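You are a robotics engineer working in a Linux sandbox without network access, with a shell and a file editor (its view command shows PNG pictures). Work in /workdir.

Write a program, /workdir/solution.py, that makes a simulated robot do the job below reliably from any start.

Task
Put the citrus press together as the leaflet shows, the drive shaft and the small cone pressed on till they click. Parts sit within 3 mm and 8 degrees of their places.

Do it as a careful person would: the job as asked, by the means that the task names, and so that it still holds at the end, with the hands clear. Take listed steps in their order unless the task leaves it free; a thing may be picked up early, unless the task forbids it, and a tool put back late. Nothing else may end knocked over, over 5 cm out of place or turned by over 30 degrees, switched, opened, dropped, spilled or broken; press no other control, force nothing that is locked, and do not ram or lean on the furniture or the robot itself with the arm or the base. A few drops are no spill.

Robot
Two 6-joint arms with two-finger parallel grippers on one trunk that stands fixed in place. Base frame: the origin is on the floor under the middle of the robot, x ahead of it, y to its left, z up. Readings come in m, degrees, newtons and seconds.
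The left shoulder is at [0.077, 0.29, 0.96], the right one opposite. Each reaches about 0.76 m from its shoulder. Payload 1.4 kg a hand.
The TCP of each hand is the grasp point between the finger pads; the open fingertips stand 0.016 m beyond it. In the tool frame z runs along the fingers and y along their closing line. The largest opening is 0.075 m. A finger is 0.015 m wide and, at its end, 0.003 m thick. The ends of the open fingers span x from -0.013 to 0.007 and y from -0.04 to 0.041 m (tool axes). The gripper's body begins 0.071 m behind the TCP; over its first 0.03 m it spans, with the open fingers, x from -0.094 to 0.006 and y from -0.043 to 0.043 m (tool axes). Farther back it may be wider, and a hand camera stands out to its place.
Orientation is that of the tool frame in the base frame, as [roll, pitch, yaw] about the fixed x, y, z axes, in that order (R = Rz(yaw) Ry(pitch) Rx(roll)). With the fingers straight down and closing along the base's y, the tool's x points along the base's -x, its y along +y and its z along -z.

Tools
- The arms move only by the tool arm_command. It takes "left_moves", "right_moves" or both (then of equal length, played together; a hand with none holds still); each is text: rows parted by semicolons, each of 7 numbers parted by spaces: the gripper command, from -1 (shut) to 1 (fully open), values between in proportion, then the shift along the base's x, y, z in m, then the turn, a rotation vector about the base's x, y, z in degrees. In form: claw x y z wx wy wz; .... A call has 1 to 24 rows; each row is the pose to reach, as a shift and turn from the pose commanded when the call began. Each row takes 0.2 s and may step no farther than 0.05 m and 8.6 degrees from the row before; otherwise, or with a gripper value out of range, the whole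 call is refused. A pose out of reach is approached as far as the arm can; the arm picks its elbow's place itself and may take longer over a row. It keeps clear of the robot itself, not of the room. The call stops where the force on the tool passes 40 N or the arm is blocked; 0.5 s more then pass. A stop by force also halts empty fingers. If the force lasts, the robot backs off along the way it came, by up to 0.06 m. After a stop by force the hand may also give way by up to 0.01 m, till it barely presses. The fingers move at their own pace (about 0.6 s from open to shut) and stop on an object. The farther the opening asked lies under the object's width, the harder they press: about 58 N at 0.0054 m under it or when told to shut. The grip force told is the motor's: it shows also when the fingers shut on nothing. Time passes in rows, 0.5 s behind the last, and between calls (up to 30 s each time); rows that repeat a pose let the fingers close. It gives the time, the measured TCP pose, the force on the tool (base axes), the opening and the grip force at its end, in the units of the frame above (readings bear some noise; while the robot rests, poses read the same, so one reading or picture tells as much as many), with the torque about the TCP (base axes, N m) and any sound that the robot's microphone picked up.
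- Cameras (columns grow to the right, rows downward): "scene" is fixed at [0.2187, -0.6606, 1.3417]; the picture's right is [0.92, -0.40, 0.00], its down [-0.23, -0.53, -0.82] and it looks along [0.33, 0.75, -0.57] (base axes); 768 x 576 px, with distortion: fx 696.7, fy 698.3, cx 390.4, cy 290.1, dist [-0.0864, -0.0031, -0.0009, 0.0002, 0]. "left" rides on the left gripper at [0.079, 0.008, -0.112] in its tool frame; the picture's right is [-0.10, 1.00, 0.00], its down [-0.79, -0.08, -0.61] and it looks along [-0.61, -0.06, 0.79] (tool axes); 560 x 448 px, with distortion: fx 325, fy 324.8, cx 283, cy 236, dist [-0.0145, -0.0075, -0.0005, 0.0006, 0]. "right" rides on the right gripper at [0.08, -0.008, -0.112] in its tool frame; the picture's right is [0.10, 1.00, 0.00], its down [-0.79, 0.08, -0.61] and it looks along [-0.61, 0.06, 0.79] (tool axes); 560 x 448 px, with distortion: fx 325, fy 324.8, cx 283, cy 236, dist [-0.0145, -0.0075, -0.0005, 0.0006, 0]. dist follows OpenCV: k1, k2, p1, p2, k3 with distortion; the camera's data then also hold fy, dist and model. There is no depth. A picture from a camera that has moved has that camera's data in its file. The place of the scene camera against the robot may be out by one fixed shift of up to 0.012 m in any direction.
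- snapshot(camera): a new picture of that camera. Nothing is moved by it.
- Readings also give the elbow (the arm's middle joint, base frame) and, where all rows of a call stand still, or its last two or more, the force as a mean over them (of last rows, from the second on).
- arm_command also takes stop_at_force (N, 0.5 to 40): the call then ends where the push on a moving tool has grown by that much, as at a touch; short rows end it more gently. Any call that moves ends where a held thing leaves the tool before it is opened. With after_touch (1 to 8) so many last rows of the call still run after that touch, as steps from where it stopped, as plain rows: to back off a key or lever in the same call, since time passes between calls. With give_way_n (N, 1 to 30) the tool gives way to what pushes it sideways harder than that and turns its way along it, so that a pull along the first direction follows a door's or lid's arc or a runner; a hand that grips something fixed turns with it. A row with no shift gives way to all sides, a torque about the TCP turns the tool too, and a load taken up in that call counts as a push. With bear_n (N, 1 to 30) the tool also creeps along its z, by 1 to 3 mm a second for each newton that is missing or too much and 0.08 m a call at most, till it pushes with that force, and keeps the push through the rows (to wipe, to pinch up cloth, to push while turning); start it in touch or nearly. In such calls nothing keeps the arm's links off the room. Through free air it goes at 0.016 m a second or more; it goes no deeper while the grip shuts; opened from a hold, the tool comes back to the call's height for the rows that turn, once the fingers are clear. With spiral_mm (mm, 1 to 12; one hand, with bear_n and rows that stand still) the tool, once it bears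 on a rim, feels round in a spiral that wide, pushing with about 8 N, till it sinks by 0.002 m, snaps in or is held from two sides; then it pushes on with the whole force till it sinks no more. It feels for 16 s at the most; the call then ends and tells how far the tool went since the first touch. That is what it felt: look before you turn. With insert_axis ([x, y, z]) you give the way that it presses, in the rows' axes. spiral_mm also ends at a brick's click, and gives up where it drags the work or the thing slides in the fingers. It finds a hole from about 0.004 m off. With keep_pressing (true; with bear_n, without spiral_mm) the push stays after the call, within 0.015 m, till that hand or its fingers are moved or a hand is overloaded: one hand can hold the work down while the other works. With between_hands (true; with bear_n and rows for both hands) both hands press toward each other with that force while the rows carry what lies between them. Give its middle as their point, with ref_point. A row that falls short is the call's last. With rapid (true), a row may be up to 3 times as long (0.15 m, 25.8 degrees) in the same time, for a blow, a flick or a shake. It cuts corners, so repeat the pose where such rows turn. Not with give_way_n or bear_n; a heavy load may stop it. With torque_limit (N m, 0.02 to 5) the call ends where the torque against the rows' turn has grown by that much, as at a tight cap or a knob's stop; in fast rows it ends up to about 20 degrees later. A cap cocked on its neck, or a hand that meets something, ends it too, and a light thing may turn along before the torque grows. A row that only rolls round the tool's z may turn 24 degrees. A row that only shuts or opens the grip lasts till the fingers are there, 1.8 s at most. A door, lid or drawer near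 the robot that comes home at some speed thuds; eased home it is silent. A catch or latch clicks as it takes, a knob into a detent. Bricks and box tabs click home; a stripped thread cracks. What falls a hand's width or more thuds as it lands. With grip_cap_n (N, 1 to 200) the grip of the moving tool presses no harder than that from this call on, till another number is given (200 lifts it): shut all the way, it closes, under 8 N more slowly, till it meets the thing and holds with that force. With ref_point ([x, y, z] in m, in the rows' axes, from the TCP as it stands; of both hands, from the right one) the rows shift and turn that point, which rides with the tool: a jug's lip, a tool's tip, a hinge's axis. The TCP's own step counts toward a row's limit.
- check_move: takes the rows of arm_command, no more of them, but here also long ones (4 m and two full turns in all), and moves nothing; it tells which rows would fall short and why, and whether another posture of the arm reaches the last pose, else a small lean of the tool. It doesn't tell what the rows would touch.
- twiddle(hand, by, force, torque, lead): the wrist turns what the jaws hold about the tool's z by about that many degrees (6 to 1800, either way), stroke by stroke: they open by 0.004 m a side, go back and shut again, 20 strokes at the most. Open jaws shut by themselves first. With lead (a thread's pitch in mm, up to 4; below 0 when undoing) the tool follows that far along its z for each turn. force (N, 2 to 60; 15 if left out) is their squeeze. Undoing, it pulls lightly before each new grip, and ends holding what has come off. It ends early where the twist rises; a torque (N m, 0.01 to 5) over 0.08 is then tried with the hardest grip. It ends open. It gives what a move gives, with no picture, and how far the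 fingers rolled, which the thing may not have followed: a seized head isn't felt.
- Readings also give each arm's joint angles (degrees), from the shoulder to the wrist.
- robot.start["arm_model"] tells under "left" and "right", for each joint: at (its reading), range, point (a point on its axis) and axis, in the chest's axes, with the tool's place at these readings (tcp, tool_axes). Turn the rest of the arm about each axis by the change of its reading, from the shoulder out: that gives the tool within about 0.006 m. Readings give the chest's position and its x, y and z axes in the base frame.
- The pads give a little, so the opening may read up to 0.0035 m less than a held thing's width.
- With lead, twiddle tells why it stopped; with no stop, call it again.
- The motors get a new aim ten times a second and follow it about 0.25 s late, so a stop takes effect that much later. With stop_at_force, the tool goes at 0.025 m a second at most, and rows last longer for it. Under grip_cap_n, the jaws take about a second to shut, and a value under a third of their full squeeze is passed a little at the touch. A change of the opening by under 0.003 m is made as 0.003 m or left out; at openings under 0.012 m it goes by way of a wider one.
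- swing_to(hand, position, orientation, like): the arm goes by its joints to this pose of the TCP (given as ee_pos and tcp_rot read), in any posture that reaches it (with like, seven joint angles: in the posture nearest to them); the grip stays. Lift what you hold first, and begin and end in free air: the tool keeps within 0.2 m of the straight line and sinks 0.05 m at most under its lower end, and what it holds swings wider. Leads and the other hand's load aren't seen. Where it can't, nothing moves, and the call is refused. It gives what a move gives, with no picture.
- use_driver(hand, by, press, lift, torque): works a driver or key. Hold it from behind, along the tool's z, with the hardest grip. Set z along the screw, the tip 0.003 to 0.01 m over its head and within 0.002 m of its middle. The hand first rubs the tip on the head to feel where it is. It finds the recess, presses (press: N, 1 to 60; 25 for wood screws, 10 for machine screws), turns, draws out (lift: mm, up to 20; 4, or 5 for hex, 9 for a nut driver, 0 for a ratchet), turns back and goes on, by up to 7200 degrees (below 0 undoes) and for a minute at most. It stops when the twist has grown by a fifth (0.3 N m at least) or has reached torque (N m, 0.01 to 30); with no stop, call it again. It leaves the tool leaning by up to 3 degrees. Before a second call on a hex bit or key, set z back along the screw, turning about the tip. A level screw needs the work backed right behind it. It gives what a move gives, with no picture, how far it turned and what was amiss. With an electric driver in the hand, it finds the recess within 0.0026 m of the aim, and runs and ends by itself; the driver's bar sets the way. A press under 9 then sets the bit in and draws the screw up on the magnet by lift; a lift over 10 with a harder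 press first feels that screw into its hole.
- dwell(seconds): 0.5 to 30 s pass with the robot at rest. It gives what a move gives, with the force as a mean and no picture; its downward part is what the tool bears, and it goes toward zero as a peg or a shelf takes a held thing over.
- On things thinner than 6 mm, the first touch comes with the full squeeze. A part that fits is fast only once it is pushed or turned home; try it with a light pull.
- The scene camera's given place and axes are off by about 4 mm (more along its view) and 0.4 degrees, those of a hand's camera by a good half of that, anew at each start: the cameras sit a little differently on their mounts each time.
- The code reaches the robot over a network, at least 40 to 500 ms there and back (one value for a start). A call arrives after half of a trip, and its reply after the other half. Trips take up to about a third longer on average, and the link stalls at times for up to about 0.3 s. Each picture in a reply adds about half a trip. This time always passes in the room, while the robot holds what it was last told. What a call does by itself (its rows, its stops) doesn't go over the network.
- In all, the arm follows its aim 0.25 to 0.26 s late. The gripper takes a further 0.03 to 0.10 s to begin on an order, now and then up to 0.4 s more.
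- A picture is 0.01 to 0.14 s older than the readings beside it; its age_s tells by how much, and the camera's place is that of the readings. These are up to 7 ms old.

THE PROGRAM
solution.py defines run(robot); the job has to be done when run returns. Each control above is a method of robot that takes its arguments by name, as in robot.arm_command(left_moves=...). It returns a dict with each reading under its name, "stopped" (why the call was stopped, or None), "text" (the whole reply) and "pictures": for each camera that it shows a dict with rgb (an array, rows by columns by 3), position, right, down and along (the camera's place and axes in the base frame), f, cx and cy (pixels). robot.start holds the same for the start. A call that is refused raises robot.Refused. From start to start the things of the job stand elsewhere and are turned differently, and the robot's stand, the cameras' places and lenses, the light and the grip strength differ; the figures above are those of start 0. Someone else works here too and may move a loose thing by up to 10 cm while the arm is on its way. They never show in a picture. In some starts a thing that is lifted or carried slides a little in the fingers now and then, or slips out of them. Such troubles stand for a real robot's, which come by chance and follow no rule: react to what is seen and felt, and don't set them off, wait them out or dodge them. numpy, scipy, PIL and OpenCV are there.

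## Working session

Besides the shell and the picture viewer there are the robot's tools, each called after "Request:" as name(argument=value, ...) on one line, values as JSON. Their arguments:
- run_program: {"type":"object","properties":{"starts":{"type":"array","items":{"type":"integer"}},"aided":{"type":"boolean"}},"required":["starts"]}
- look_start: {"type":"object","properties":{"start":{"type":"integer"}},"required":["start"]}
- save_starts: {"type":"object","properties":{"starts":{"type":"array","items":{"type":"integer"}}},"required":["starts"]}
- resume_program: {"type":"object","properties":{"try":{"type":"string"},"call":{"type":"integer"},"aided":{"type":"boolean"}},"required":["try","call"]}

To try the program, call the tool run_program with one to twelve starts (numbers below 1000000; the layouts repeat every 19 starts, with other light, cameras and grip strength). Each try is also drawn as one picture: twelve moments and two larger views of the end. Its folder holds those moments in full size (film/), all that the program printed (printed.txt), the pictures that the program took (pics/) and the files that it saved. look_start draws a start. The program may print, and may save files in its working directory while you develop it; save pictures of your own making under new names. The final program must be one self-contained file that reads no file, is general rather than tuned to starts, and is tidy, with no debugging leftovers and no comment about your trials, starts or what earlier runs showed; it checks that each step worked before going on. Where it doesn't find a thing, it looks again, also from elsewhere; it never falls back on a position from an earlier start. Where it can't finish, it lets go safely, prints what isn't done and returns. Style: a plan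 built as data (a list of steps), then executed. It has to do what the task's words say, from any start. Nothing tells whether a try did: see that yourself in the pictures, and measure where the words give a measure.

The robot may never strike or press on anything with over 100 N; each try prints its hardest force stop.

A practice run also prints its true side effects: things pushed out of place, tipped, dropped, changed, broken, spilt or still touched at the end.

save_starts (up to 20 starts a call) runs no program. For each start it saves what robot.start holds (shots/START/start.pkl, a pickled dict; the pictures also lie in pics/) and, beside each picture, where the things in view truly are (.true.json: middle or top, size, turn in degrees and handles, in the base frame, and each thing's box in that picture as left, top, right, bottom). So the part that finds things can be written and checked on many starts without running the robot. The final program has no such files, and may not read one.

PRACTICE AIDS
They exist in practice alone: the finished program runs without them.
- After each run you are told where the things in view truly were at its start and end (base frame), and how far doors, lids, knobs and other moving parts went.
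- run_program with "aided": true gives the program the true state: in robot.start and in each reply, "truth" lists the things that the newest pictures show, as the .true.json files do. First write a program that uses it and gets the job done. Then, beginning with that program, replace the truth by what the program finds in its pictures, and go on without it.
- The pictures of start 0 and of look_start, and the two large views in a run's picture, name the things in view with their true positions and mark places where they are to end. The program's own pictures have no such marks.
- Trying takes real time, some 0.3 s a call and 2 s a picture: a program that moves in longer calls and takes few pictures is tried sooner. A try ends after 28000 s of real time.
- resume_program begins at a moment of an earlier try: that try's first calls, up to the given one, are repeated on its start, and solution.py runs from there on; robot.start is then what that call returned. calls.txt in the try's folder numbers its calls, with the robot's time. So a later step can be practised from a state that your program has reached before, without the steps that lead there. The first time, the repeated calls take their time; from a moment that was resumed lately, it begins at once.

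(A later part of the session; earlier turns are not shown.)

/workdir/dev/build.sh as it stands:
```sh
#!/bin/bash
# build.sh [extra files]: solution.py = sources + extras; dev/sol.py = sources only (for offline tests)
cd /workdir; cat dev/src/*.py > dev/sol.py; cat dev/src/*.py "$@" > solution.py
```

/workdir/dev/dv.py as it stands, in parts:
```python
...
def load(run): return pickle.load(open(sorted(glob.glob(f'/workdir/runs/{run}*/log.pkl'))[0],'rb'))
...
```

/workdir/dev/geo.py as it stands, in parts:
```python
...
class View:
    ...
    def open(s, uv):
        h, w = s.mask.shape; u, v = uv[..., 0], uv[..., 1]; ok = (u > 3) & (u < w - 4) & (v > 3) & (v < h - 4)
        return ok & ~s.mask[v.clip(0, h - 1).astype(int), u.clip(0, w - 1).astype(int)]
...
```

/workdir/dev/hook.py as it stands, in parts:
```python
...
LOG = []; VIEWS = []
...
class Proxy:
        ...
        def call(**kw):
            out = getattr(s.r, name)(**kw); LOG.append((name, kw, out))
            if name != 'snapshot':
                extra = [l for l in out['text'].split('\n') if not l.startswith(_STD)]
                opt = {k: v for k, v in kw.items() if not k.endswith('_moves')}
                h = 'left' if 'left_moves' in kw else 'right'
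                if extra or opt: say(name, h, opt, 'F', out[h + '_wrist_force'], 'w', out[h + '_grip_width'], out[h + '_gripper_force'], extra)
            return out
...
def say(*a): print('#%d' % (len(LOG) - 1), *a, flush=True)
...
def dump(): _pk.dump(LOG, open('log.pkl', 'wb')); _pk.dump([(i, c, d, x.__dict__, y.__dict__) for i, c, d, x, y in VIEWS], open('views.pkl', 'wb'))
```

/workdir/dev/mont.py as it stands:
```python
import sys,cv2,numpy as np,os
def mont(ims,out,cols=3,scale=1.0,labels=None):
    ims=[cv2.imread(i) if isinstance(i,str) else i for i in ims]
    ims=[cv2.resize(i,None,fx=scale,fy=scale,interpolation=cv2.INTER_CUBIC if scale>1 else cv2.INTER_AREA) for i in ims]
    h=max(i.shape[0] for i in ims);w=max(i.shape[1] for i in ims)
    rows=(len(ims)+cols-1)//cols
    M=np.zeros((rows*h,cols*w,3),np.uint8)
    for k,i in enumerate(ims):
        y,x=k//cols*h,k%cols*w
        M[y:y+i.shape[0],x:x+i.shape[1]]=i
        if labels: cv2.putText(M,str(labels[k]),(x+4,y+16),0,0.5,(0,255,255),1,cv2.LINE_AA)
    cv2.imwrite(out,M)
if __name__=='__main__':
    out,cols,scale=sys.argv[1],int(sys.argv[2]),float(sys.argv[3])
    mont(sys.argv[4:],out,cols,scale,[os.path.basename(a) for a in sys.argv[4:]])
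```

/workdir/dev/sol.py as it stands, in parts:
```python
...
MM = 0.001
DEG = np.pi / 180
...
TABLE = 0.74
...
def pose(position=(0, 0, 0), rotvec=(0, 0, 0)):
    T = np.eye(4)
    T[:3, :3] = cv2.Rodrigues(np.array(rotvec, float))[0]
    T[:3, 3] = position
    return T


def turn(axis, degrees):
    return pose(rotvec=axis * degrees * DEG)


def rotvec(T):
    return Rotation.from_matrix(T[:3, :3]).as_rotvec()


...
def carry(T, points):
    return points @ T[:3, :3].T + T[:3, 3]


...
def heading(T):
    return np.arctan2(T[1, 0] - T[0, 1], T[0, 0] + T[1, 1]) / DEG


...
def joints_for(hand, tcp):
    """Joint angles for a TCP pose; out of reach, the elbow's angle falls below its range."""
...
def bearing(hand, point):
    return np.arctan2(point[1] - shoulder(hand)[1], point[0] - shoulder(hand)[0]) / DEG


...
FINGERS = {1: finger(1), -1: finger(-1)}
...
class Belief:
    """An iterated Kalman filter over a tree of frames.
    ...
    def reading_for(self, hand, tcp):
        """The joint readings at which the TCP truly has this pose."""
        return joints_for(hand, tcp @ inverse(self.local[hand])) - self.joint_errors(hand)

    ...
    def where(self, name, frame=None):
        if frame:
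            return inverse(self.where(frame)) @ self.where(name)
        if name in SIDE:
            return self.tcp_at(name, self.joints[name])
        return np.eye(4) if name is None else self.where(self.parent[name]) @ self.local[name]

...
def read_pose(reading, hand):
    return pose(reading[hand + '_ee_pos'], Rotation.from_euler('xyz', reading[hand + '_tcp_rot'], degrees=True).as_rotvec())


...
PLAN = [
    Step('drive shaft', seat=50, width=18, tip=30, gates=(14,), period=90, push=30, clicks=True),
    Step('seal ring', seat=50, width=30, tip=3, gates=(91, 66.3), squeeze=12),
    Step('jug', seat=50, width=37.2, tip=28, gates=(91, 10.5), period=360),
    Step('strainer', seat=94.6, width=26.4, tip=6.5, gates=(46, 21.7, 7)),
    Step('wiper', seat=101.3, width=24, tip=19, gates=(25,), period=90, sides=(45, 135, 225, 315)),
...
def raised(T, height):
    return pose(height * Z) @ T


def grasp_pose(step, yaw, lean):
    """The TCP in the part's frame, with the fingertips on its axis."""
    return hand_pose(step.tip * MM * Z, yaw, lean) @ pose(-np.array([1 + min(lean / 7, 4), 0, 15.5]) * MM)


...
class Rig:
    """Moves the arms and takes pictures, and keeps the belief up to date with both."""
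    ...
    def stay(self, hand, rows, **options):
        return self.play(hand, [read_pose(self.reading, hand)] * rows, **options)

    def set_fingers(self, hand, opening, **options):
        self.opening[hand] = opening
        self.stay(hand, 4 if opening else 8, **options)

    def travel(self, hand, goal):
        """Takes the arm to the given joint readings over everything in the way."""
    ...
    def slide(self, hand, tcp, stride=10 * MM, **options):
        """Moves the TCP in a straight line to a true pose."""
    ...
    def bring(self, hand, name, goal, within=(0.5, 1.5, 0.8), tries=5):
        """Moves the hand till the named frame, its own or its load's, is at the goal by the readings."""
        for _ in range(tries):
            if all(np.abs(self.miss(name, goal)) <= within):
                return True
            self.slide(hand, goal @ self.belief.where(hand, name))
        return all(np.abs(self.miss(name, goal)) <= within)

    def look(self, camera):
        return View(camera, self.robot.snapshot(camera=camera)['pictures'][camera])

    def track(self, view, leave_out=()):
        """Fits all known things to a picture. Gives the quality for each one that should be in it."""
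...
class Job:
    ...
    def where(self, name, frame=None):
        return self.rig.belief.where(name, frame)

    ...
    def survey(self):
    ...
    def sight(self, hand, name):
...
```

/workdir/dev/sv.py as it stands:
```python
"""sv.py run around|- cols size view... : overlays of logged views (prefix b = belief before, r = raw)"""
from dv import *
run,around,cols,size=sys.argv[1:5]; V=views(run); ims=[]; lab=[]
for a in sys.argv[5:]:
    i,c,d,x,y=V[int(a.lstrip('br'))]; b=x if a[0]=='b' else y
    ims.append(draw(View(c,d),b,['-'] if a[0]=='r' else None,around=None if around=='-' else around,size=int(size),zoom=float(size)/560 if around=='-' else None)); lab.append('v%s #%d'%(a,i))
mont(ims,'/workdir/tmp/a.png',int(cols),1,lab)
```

View /workdir/tmp/a.png

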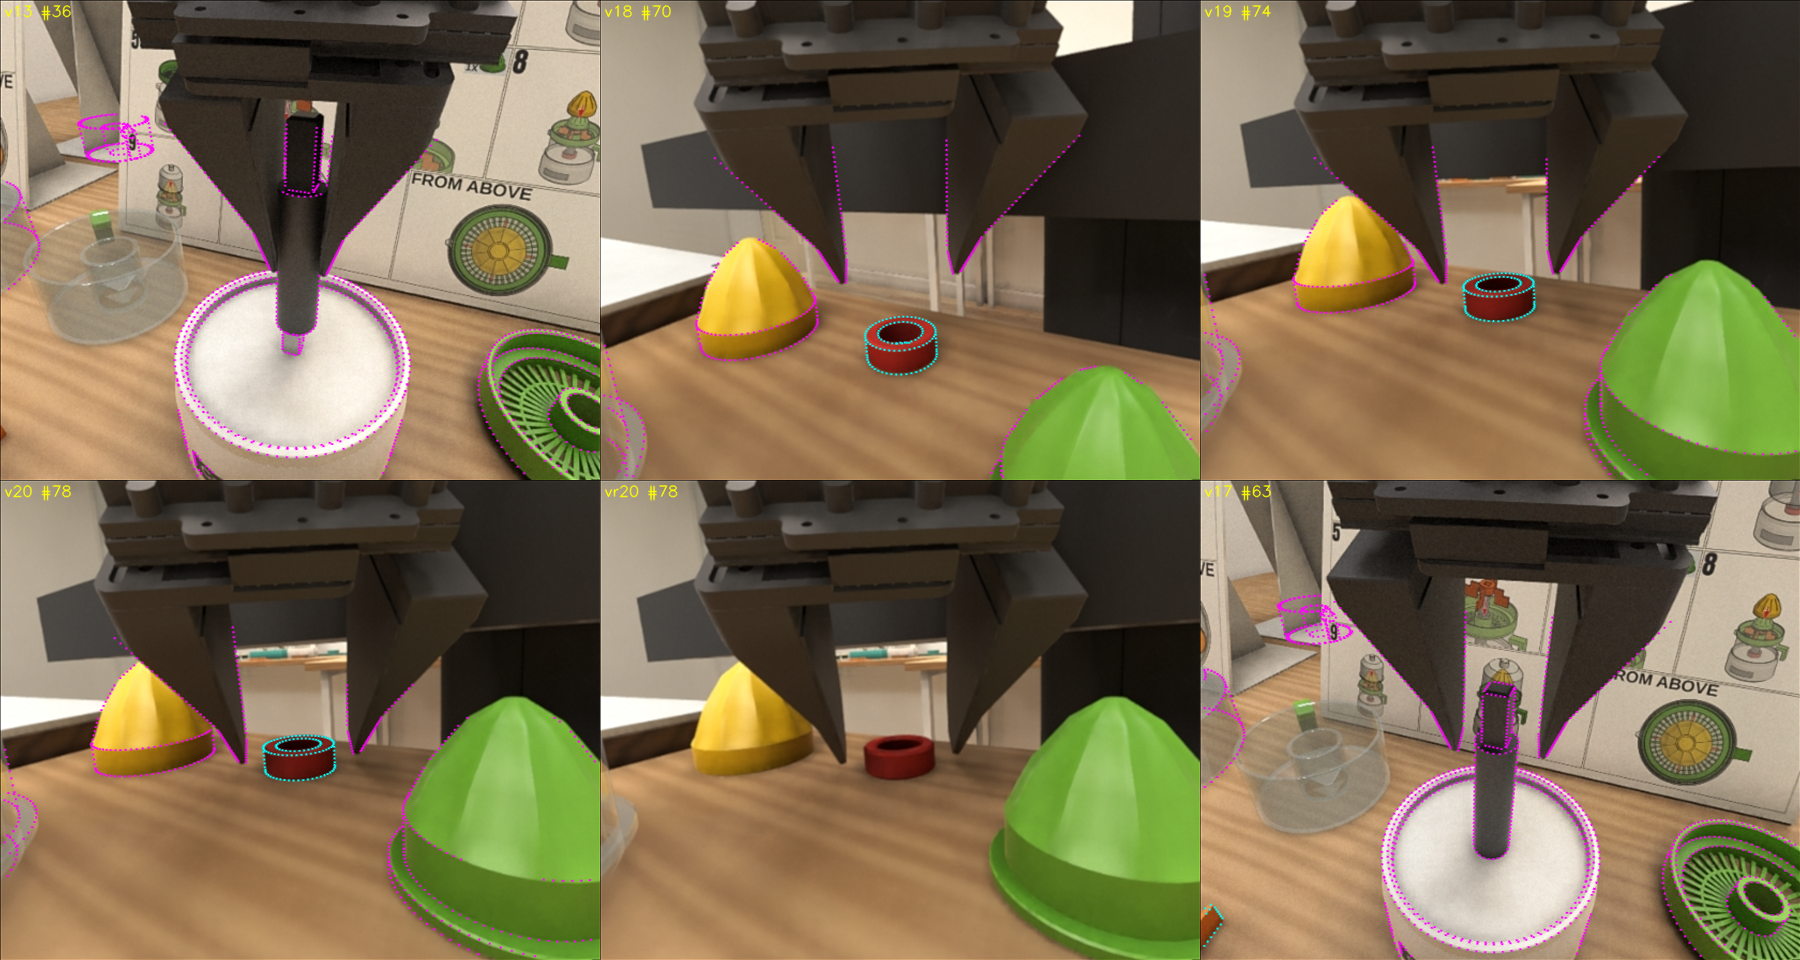

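View /workdir/runs/007_start7/film.png

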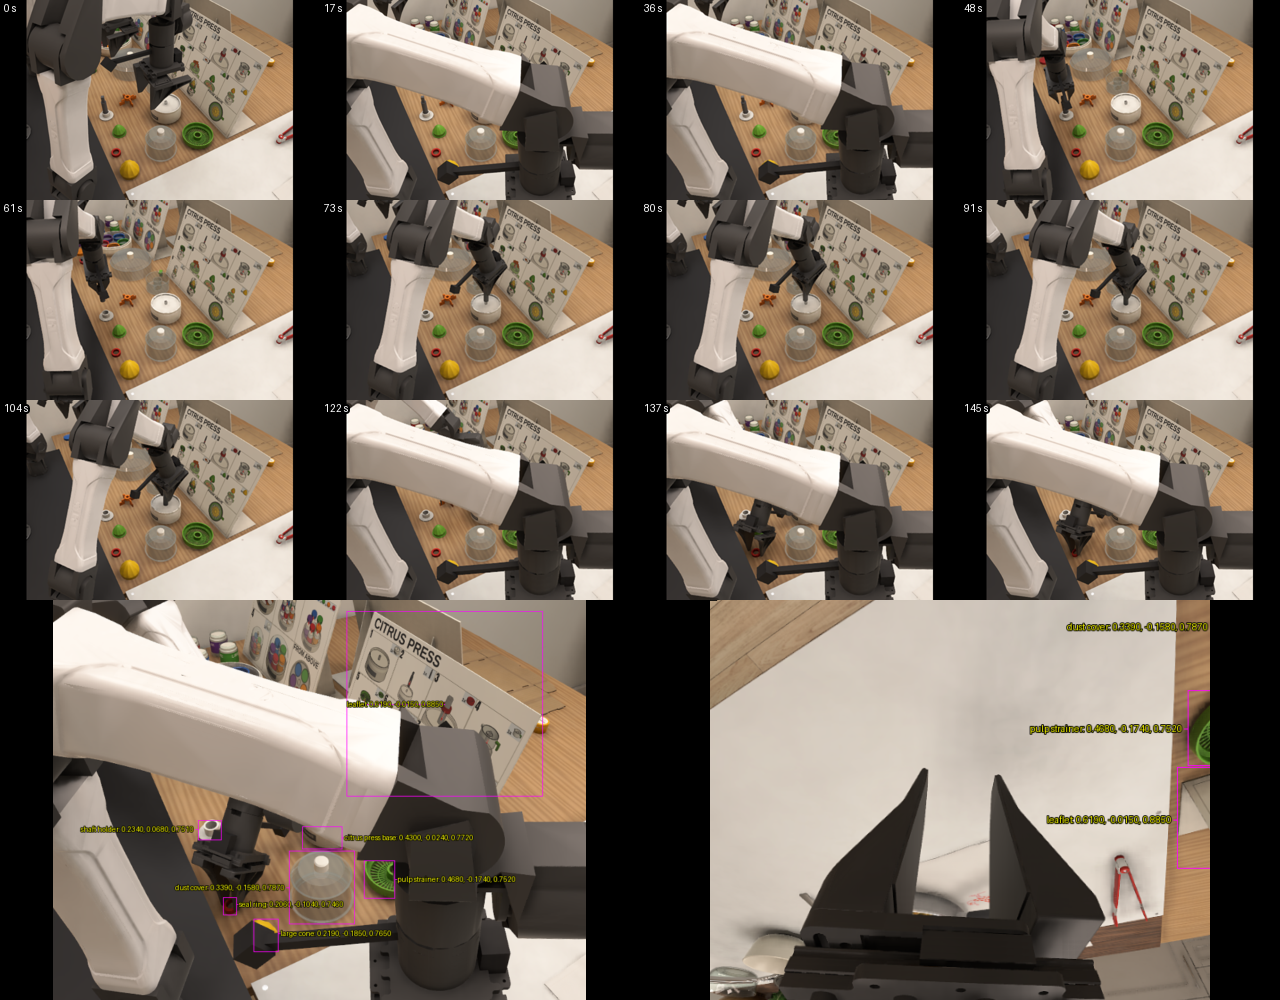

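```bash
cd /workdir; sed -n '1,3p;30,32p' runs/007_start7/calls.txt | cut -c1-150; cat > dev/mv.py <<'E'
"""mv.py run from to: commanded vs achieved moves"""
from dv import *
np.set_printoptions(precision=1, suppress=True, linewidth=200, formatter={'float':lambda x:'%5.1f'%x})
L=load(sys.argv[1]); last=L[0][2]
for i,(n,kw,o) in enumerate(L):
    if n!='arm_command': continue
    h='left' if 'left_moves' in kw else 'right'
    if int(sys.argv[2])<=i<=int(sys.argv[3]):
        r=np.array(kw[h+'_moves'].split(';')[-1].split(),float); A,B=read_pose(last,h),read_pose(o,h)
        Rz=turn(Z,-bearing(h,A[:3,3]))[:3,:3]; qa,qb=joints_for(h,A),joints_for(h,B)
        qc=joints_for(h,pose(A[:3,3]+r[1:4],r[4:]*DEG)@pose(rotvec=rotvec(A)))
        print(i,h[0],'cmd',Rz@r[1:4]*1000,'got',Rz@(B[:3,3]-A[:3,3])*1000,'dq cmd',(qc-qa)*10,'got',(qb-qa)*10,'F',Rz@o[h+'_wrist_force'],o.get('heard',''))
    last=o
E
python dev/mv.py 007 26 60
```

```text
1 13.3 s arm_command
2 16.4 s arm_command
3 16.5 s snapshot
30 68.4 s arm_command
31 68.5 s snapshot
32 70.0 s arm_command
26 r cmd [ -2.3 -221.0   0.4] got [ -1.6 -218.6   4.6] dq cmd [-259.2 110.8 -170.3  67.2 156.5 375.3] got [-255.8 101.6 -164.0  63.5 157.2 373.6] F [ -1.3   2.5  -1.3] 
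27 r cmd [  0.6  -2.4  -4.2] got [  0.2  -2.6  -4.6] dq cmd [ -3.4   9.2  -6.4   3.6  -0.7   1.7] got [ -2.6   9.7  -6.5   4.4   2.3   1.9] F [ -1.0   0.5   0.0] 
29 r cmd [ -4.7  -4.9 -12.6] got [ -3.3  -4.8 -10.9] dq cmd [ -8.4   0.9  27.6 -25.7  -7.5  -3.7] got [ -7.4   1.5  23.1 -23.3  -4.5  -1.0] F [ -0.3   0.9   0.9] 
30 r cmd [ -1.4  -0.1  -1.7] got [ -1.7  -0.4  -3.0] dq cmd [ -1.0  -0.5   4.4  -2.4  -3.0  -2.7] got [ -1.7  -0.0   6.7  -4.8  -3.3  -0.2] F [  0.3   0.2   0.3] 
32 r cmd [  0.2   0.8   1.1] got [ -0.1   0.2   0.1] dq cmd [  1.5  -0.7  -1.4   1.5   0.7  -2.5] got [  0.2   0.6  -1.4   1.6  -1.0  -3.3] F [ -1.2   0.6  -0.6] 
33 r cmd [  0.3   0.7   1.0] got [  0.0   1.0   0.4] dq cmd [  1.4  -1.3   0.0  -0.1   1.7   0.8] got [  1.3  -0.3  -0.6   0.8   0.1   0.2] F [ -0.7   0.7  -1.9] 
34 r cmd [  0.3   0.5   0.6] got [ -0.1  -0.6   0.5] dq cmd [  1.1  -1.0   0.6  -1.0   1.6   0.5] got [ -0.4  -0.2  -0.9   1.5   0.8  -0.3] F [ -1.1  -0.0  -0.5] 
35 r cmd [  0.3   0.8   0.1] got [  0.9   1.1  -0.9] dq cmd [  1.2  -0.8   1.5  -2.5   0.8   0.9] got [  2.1  -0.4   3.7  -6.9   2.0   0.3] F [  2.2  -0.6  -0.1] 
37 r cmd [ -0.5   1.2   1.2] got [ -0.8   0.1   1.1] dq cmd [  1.1  -0.7  -2.2   4.5  -1.0   1.1] got [  0.3   0.3  -4.0   7.2   0.3  -0.0] F [ -2.1  -0.7  -0.6] 
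38 r cmd [  0.3   1.1   0.1] got [ -0.2   1.4   0.0] dq cmd [  0.8  -1.0   1.8  -2.7  -1.3   1.1] got [  1.5  -0.6   1.0  -0.6  -0.3   1.3] F [ -0.6  -0.3  -0.8] 
39 r cmd [  0.5  -0.3   0.1] got [  0.1  -0.2   0.0] dq cmd [ -0.7  -0.4   0.8  -2.1  -1.0  -0.2] got [ -0.3   0.2  -0.3   0.1  -0.1  -0.3] F [ -1.2  -0.5   0.0] 
40 r cmd [  0.4  -0.3   0.1] got [  0.9  -0.0   0.1] dq cmd [ -0.7  -0.6   1.1  -2.1  -0.9   0.0] got [ -1.1  -2.1   4.2  -6.8  -3.0  -0.0] F [  1.9   1.1  -0.1] 
42 r cmd [ -0.4  -1.1   0.2] got [ -0.5  -0.3   1.2] dq cmd [ -0.6   1.5  -3.5   5.0   2.1   0.5] got [ -0.2   1.0  -5.3   7.9   0.5   0.5] F [ -1.1   0.7  -0.3] 
43 r cmd [  0.1  -0.9  -1.0] got [  0.5  -0.9   0.2] dq cmd [ -0.6   0.5   1.8  -2.9   1.6   0.1] got [ -1.0   0.1  -0.3  -0.8   0.0  -1.1] F [ -0.0  -0.2  -0.2] 
44 r cmd [ -0.4  -0.7  -1.2] got [  0.0  -0.8  -0.3] dq cmd [ -0.4   0.5   2.1  -2.1   1.6   1.2] got [  0.9   0.4   0.2  -0.2   6.0   3.5] F [ -0.0  -0.9  -0.4] 
45 r cmd [ -0.4   0.6  -0.9] got [ -0.7   0.6  -1.6] dq cmd [ -0.6   0.0   2.0  -1.9  -4.4  -2.4] got [ -1.0  -0.3   4.2  -4.2  -5.7  -2.7] F [ -3.2   0.4  -1.1] 
47 r cmd [  0.2  -0.2  -4.0] got [  1.5   0.2  -1.1] dq cmd [  0.4   4.4   2.2  -5.4   2.3   1.7] got [  0.1   1.2   1.5  -6.3  -0.6  -0.6] F [ -0.9  -1.0   0.4] 
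48 r cmd [ -0.6  -0.3  -4.0] got [ -1.3  -0.9  -4.8] dq cmd [  0.4   5.6  -0.5  -0.2   2.9   2.4] got [ -0.1   4.5   3.3  -3.1   3.2   2.5] F [  0.1  -0.5   0.9] 
49 r cmd [  0.1   0.1  -2.6] got [  0.5   0.4  -2.9] dq cmd [ -0.0   2.4   2.4  -4.7  -0.5  -0.6] got [  0.5   3.4   1.5  -4.8   0.2   0.4] F [  2.2   0.4   0.9] 
50 r cmd [ -0.2   0.0  -4.0] got [  0.1  -0.2  -3.3] dq cmd [ -0.1   3.0   4.8  -7.7  -0.6  -1.0] got [ -0.1   3.9   1.3  -3.9   0.5   0.2] F [ -0.7  -0.1   0.6] 
51 r cmd [ -0.2   0.1  -4.0] got [  0.1   0.3  -4.2] dq cmd [ -0.2   1.9   6.9 -10.1  -1.1  -1.2] got [  0.4   2.0   7.5 -11.7   0.1  -0.1] F [  0.9  -0.1   1.3] 
52 r cmd [ -0.2   0.1  -4.0] got [  0.2  -0.1  -1.1] dq cmd [ -0.2   3.8   3.3  -6.1  -1.2  -1.2] got [ -0.3   0.2   2.7  -4.3  -0.6  -0.6] F [  0.4   0.2   1.5] 
53 r cmd [ -0.2   0.0  -4.0] got [  0.1  -0.1  -0.4] dq cmd [ -0.1   4.8   1.4  -3.8  -0.5  -0.6] got [ -0.4   0.3   0.6  -1.5  -1.7  -4.0] F [  0.4   0.1   2.8] 
54 r cmd [ -0.3  -0.0  -4.0] got [  0.2  -0.4  -0.5] dq cmd [  0.1   4.9   1.0  -3.0   1.2   3.6] got [ -0.3   1.0  -0.4  -0.2   1.1   2.5] F [  0.3   0.5   5.8] 
55 r cmd [  0.2  -0.0  -4.0] got [  0.1   0.6  -0.5] dq cmd [ -0.1   5.9  -0.5  -2.8   0.1   0.9] got [  0.7   1.3  -1.3   1.1   0.2   1.7] F [ -2.9  -0.3   6.4] 
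57 r cmd [  0.0   0.0   0.0] got [ -0.1   0.4  -0.2] dq cmd [  0.0   0.0   0.0   0.0   0.0   0.0] got [  0.5   0.0   0.4  -0.6  -0.2  -0.5] F [ -2.6   0.6   9.2] 
58 r cmd [  0.0   0.0   0.0] got [ -0.2  -0.5  -0.8] dq cmd [  0.0  -0.0   0.0  -0.0   0.0   0.0] got [ -0.4  -0.4   2.9  -3.3   0.7   0.4] F [ -2.2  -0.1  13.1] 
59 r cmd [  0.0   0.0   0.0] got [  0.0   0.2  -1.5] dq cmd [  0.0  -0.0   0.0  -0.0   0.0   0.0] got [  0.3   1.4   1.3  -2.7   0.1   0.3] F [ -3.6  -0.4  17.2] snap
60 r cmd [  0.0   0.0   0.0] got [  0.1  -0.1   0.0] dq cmd [  0.0  -0.0   0.0  -0.0   0.0   0.0] got [ -0.1   0.2  -0.3   0.1  -0.0  -0.1] F [ -3.1   0.8  16.4] 
```

```bash
cd /workdir; python dev/mv.py 007 60 66 | cut -c1-60,150-; python dev/mv.py 007 79 84| cut -c1-60,150-; python dev/mv.py 006 47 60| cut -c1-60,150-
```

```text
60 r cmd [  0.0   0.0   0.0] got [  0.1  -0.1   0.0] dq cmd   0.8  16.4] 
61 r cmd [  0.0   0.0   0.0] got [ -0.9   0.2   1.4] dq cmd   1.4  -0.6] 
62 r cmd [ -1.2  -0.0  80.5] got [ -3.0  -0.4  36.4] dq cmd    1.1  -0.6] 
64 r cmd [ -1.5  -0.0  98.8] got [ -0.8  -0.7  98.2] dq cmd 7   0.4  -0.8] 
65 r cmd [-400.6 -234.9  -3.6] got [-400.4 -234.3   0.4] dq 9] F [  0.8  -1.5   0.5] 
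66 r cmd [  0.5  -0.3  -4.0] got [ -0.1  -0.1  -2.5] dq cmd   0.1   0.3] 
79 l cmd [  0.7  -1.8  -3.2] got [ -0.2  -1.4  -1.9] dq cmd  -0.3   0.3] 
80 l cmd [  0.9  -0.4  -1.3] got [  3.3  -0.1  -0.4] dq cmd   0.6   0.1] 
81 l cmd [ -2.4  -0.3  -0.9] got [ -1.0  -0.1  -0.4] dq cmd   1.9   0.7] 
82 l cmd [ -1.3   0.2  -0.5] got [  0.0   0.0  -0.1] dq cmd   0.7   0.3] 
83 l cmd [ -1.3   0.2  -0.4] got [ -0.3  -0.1  -0.2] dq cmd   1.7   2.0] 
84 l cmd [  0.0   0.0   0.0] got [ -1.9  -0.1  -0.4] dq cmd   0.9   2.5] 
47 r cmd [ -0.5   0.3  -0.9] got [ -0.1   0.2  -0.6] dq cmd   0.8  -0.7] 
49 r cmd [  0.0   0.0   0.0] got [ -0.0  -0.1  -1.4] dq cmd   0.3   7.0] 
52 r cmd [  0.0   0.0   0.0] got [  0.0  -0.1  -2.4] dq cmd   1.0  13.0] snap
55 r cmd [  0.0   0.0   0.0] got [  0.3  -0.5  -2.4] dq cmd   1.0  26.5] 
58 r cmd [  0.0   0.0   0.0] got [ -1.3  -0.2   3.1] dq cmd   0.0   0.2] 
59 r cmd [ -0.9  -0.0  80.1] got [ -2.7   1.9  12.4] dq cmd    0.0  -1.3] 
```

```bash
cd /workdir
cat >> dev/hook.py <<'E'
def checkpoint(job, tag):
    r = job.rig; n = max(i for i, l in enumerate(LOG) if l[0] != 'snapshot')
    _pk.dump((r.belief.__dict__, {k: v for k, v in r.__dict__.items() if k not in ('robot', 'belief')}, {k: v for k, v in job.__dict__.items() if k != 'rig'}), open('cp_%s.pkl' % tag, 'wb')); say('checkpoint', tag, 'call', n)
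def restore(robot, path):
    job = Job.__new__(Job); r = job.rig = Rig.__new__(Rig); b, rd, jd = _pk.load(open(path, 'rb'))
    r.belief = Belief(); r.belief.__dict__ = b; r.__dict__.update(rd); r.robot = robot; job.__dict__.update(jd); return job
E
cat > dev/x3.py <<'E'
def lowest(job, hand):
    b = job.rig.belief; T = b.where(hand)
    return [round(float(carry(T @ pose(s * b.opening[hand] / 2 * Y), FINGERS[s].hulls[0].points)[:, 2].min() - TABLE) * 1000, 1) for s in FINGERS]
def run(robot):
    job = Job(Proxy(robot)); rig = job.rig; step = PLAN[1]; part = step.part; hand = 'right'
    try:
        job.survey()
        h0 = heading(job.where(part))
        for lean in (0, 22, 40):
            G = lambda h: raised(job.where(part) @ grasp_pose(step, 45 - heading(job.where(part)), lean), h * MM)
            rig.travel(hand, rig.belief.reading_for(hand, G(40))); rig.set_fingers(hand, 0.05); job.sight(hand, part)
            rig.bring(hand, hand, G(8), (1, 2, 1), 3); job.sight(hand, part); say(lowest(job, hand))
            for n in (3, 6, 1):
                rig.stay(hand, 10, bear_n=n, insert_axis=[0, 0, -1]); say(lowest(job, hand)); job.sight(hand, part); say(lean, n, lowest(job, hand))
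            if lean < 40:
                z = job.where(hand)[2, 3]; rig.slide(hand, raised(job.where(hand), 40 * MM)); say('rose', (job.where(hand)[2, 3] - z) * 1000)
        rig.bring(hand, hand, G(0), (0.7, 1, 1), 4)
        for w in (33, 29, 26, 23, 20):
            rig.set_fingers(hand, w * MM, grip_cap_n=200); rig.track(rig.look(hand))
        rig.set_fingers(hand, 0.045); rig.track(rig.look(hand))
        rig.set_fingers(hand, 0.0, grip_cap_n=3); rig.track(rig.look(hand))
        rig.slide(hand, raised(job.where(hand), 40 * MM)); rig.track(rig.look(hand))
    finally:
        dump()
E
dev/build.sh dev/hook.py dev/x3.py
```

```text
(no output)
```

Request:
run_program(starts=[2])

```text
start 2: the program crashed; ended at 96 s after 45 calls; force stops 0; side effects: none; picture: runs/008_start2/film.png
truly, at the start (base frame, m): citrus press base middle [0.462, -0.083, 0.772], turned -88.0 degrees; seal ring middle [0.35, -0.049, 0.745], turned 114.0 degrees; juice jug middle [0.529, 0.08, 0.766], turned 50.0 degrees; pulp strainer middle [0.527, -0.222, 0.752], turned -91.0 degrees; pulp wiper middle [0.378, 0.079, 0.753], turned -105.0 degrees; large cone middle [0.283, -0.127, 0.765], turned 172.0 degrees; dust cover middle [0.391, -0.218, 0.787], turned -83.0 degrees; drive shaft middle [0.272, 0.107, 0.79], turned -114.0 degrees; small cone middle [0.259, -0.007, 0.759], turned 131.0 degrees; shaft holder middle [0.272, 0.107, 0.751], turned -114.0 degrees; clear dome middle [0.485, 0.255, 0.782], turned -90.0 degrees; green jar lid middle [0.315, 0.33, 0.746], turned -90.0 degrees; leaflet middle [0.669, -0.065, 0.885], turned -90.0 degrees; red jar lid middle [0.315, 0.42, 0.746], turned -90.0 degrees
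truly, at the end (base frame, m): citrus press base middle [0.462, -0.083, 0.772], turned -88.0 degrees; seal ring middle [0.35, -0.049, 0.745], turned 114.0 degrees; juice jug middle [0.529, 0.08, 0.766], turned 50.0 degrees; pulp strainer middle [0.527, -0.222, 0.752], turned -91.0 degrees; pulp wiper middle [0.378, 0.079, 0.753], turned -105.0 degrees; large cone middle [0.283, -0.127, 0.765], turned 172.0 degrees; dust cover middle [0.391, -0.218, 0.787], turned -83.0 degrees; drive shaft middle [0.272, 0.107, 0.79], turned -114.0 degrees; small cone middle [0.259, -0.007, 0.759], turned 131.0 degrees; shaft holder middle [0.272, 0.107, 0.751], turned -114.0 degrees; red jar lid middle [0.315, 0.42, 0.746], turned -90.0 degrees; orange jar lid middle [0.315, 0.51, 0.746], turned -90.0 degrees; green jar lid middle [0.315, 0.33, 0.746], turned -90.0 degrees; yoghurt maker middle [0.48, 0.475, 0.766], turned -90.0 degrees; leaflet middle [0.669, -0.065, 0.885], turned -90.0 degrees; orange yoghurt jar middle [0.378, 0.68, 0.773], turned -90.0 degrees
(0.5) cons 1.07(0.7) hols 1.14(0.7)
#18 0 3 [1.7, 1.6]
#19 arm_command right {'bear_n': 6, 'insert_axis': [0, 0, -1]} F [-0.8, -0.2, 8.7] w 0.0499 0.0 []
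#19 [1.0, 1.0]
#20  v9 right rins 0.70(0.7) basb 0.89(0.6) cons 1.07(0.6) hols 1.13(0.6)
#20 0 6 [1.6, 1.6]
#21 arm_command right {'bear_n': 1, 'insert_axis': [0, 0, -1]} F [-1.0, -0.9, 4.4] w 0.0499 0.2 []
#21 [2.0, 2.0]
#22  v10 right rins 0.78(0.2) basb 0.90(0.2) cons 1.03(0.3) hols 1.15(0.4)
#22 0 1 [1.8, 1.8]
#23 rose 25.948317786049447
#26  v11 right basb 1.04(2.0) rins 0.84(2.2) cons 0.94(3.3) hols 1.14(4.2) shad 1.13(4.3) jugj 0.75(2.6) wipw 1.20(3.1) domy 0.82(4.2)
#30  v12 right rins 0.78(1.2) basb 0.93(1.2) cons 0.92(1.2) hols 1.08(1.2) shad 0.86(1.3) jugj 0.99(1.2) wipw 1.32(1.2)
#30 [7.4, 7.4]
#31 arm_command right {'bear_n': 3, 'insert_axis': [0, 0, -1]} F [-0.9, -0.8, 4.7] w 0.0499 0.0 []
#31 [0.9, 1.0]
#32  v13 right rins 0.73(0.7) basb 0.88(0.7) cons 0.95(0.7) hols 1.12(0.8) shad 0.79(0.8) jugj 1.10(0.8) wipw 1.35(0.8)
#32 22 3 [1.6, 1.7]
#33 arm_command right {'bear_n': 6, 'insert_axis': [0, 0, -1]} F [-2.0, -2.1, 9.1] w 0.0499 0.1 []
#33 [1.3, 1.4]
#34  v14 right rins 0.76(0.4) basb 0.92(0.3) cons 0.96(0.4) hols 1.14(0.3) shad 0.82(0.4) jugj 1.11(0.4) wipw 1.38(0.4)
#34 22 6 [1.7, 1.8]
#35 arm_command right {'bear_n': 1, 'insert_axis': [0, 0, -1]} F [-1.9, -1.2, 4.8] w 0.0499 0.1 []
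#35 [2.0, 2.1]
#36  v15 right rins 0.74(0.2) basb 0.94(0.2) cons 0.94(0.2) hols 1.12(0.3) shad 0.84(0.3) jugj 1.09(0.3) wipw 1.37(0.3)
#36 22 1 [1.8, 1.9]
#37 rose 29.00354004565542
#40  v16 right basb 1.01(1.6) rins 0.87(1.2) wipw 1.00(2.0) hols 1.06(2.4) cons 0.95(1.7) jugj 0.73(2.4) shad 1.13(2.4) domy 0.81(3.2)
#44  v17 right basb 1.02(0.8) cons 1.00(0.6) jugj 0.76(1.0) hols 0.83(0.5) shad 1.25(0.5) wipw 1.39(0.7) conl 0.50(0.7) domy 0.79(1.2)
#44   search right seal ring False
#45   search scene seal ring False
Traceback (most recent call last):
  File "solution.py", line 1298, in run
    rig.bring(hand, hand, G(8), (1, 2, 1), 3); job.sight(hand, part); say(lowest(job, hand))
                                               ~~~~~~~~~^^^^^^^^^^^^
  File "solution.py", line 1167, in sight
    raise Trouble(f'the {name} is not where it was')
<run_path>.Trouble: the seal ring is not where it was
```

```bash
cd /workdir && ls . dev dev/src tmp && wc -l dev/src/*.py dev/*.py
```

```text
.:
dev
pics
runs
shots
solution.py
start0
tmp

dev:
ba.py
build.sh
cal.py
dv.py
e1.py
e2.py
e3.py
geo.py
hook.py
kin0.py
lib0.py
mont.py
mv.py
shapes.py
sol.py
src
sv.py
ut.py
x1.py
x2.py
x3.py

dev/src:
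10_math.py
20_shapes.py
30_belief.py
40_vision.py
50_plan.py
60_rig.py
70_job.py

tmp:
V003.pkl
V004.pkl
a.png
b.png
c.py
col.py
f.py
f2.py
f3.py
f4.py
g.py
g2.py
g3.py
g4.py
h.py
k.py
leaf0.png
m.py
m1.py
o.py
o1
o2
p1.py
sc0.png
sc1.png
sc2.png
sc3.png
sc4.png
scenes.pkl
t1.py
t2.py
t3.py
t4.py
t5.py
t6.py
t7.py
views.pkl
views2.pkl
views3.pkl
   138 dev/src/10_math.py
   187 dev/src/20_shapes.py
   150 dev/src/30_belief.py
   301 dev/src/40_vision.py
   184 dev/src/50_plan.py
   135 dev/src/60_rig.py
   152 dev/src/70_job.py
    58 dev/ba.py
    51 dev/cal.py
    47 dev/dv.py
    25 dev/e1.py
    49 dev/e2.py
    23 dev/e3.py
    99 dev/geo.py
    39 dev/hook.py
    30 dev/kin0.py
    39 dev/lib0.py
    15 dev/mont.py
    13 dev/mv.py
    13 dev/shapes.py
  1247 dev/sol.py
     7 dev/sv.py
    24 dev/ut.py
    29 dev/x1.py
    36 dev/x2.py
    24 dev/x3.py
  3115 total
```

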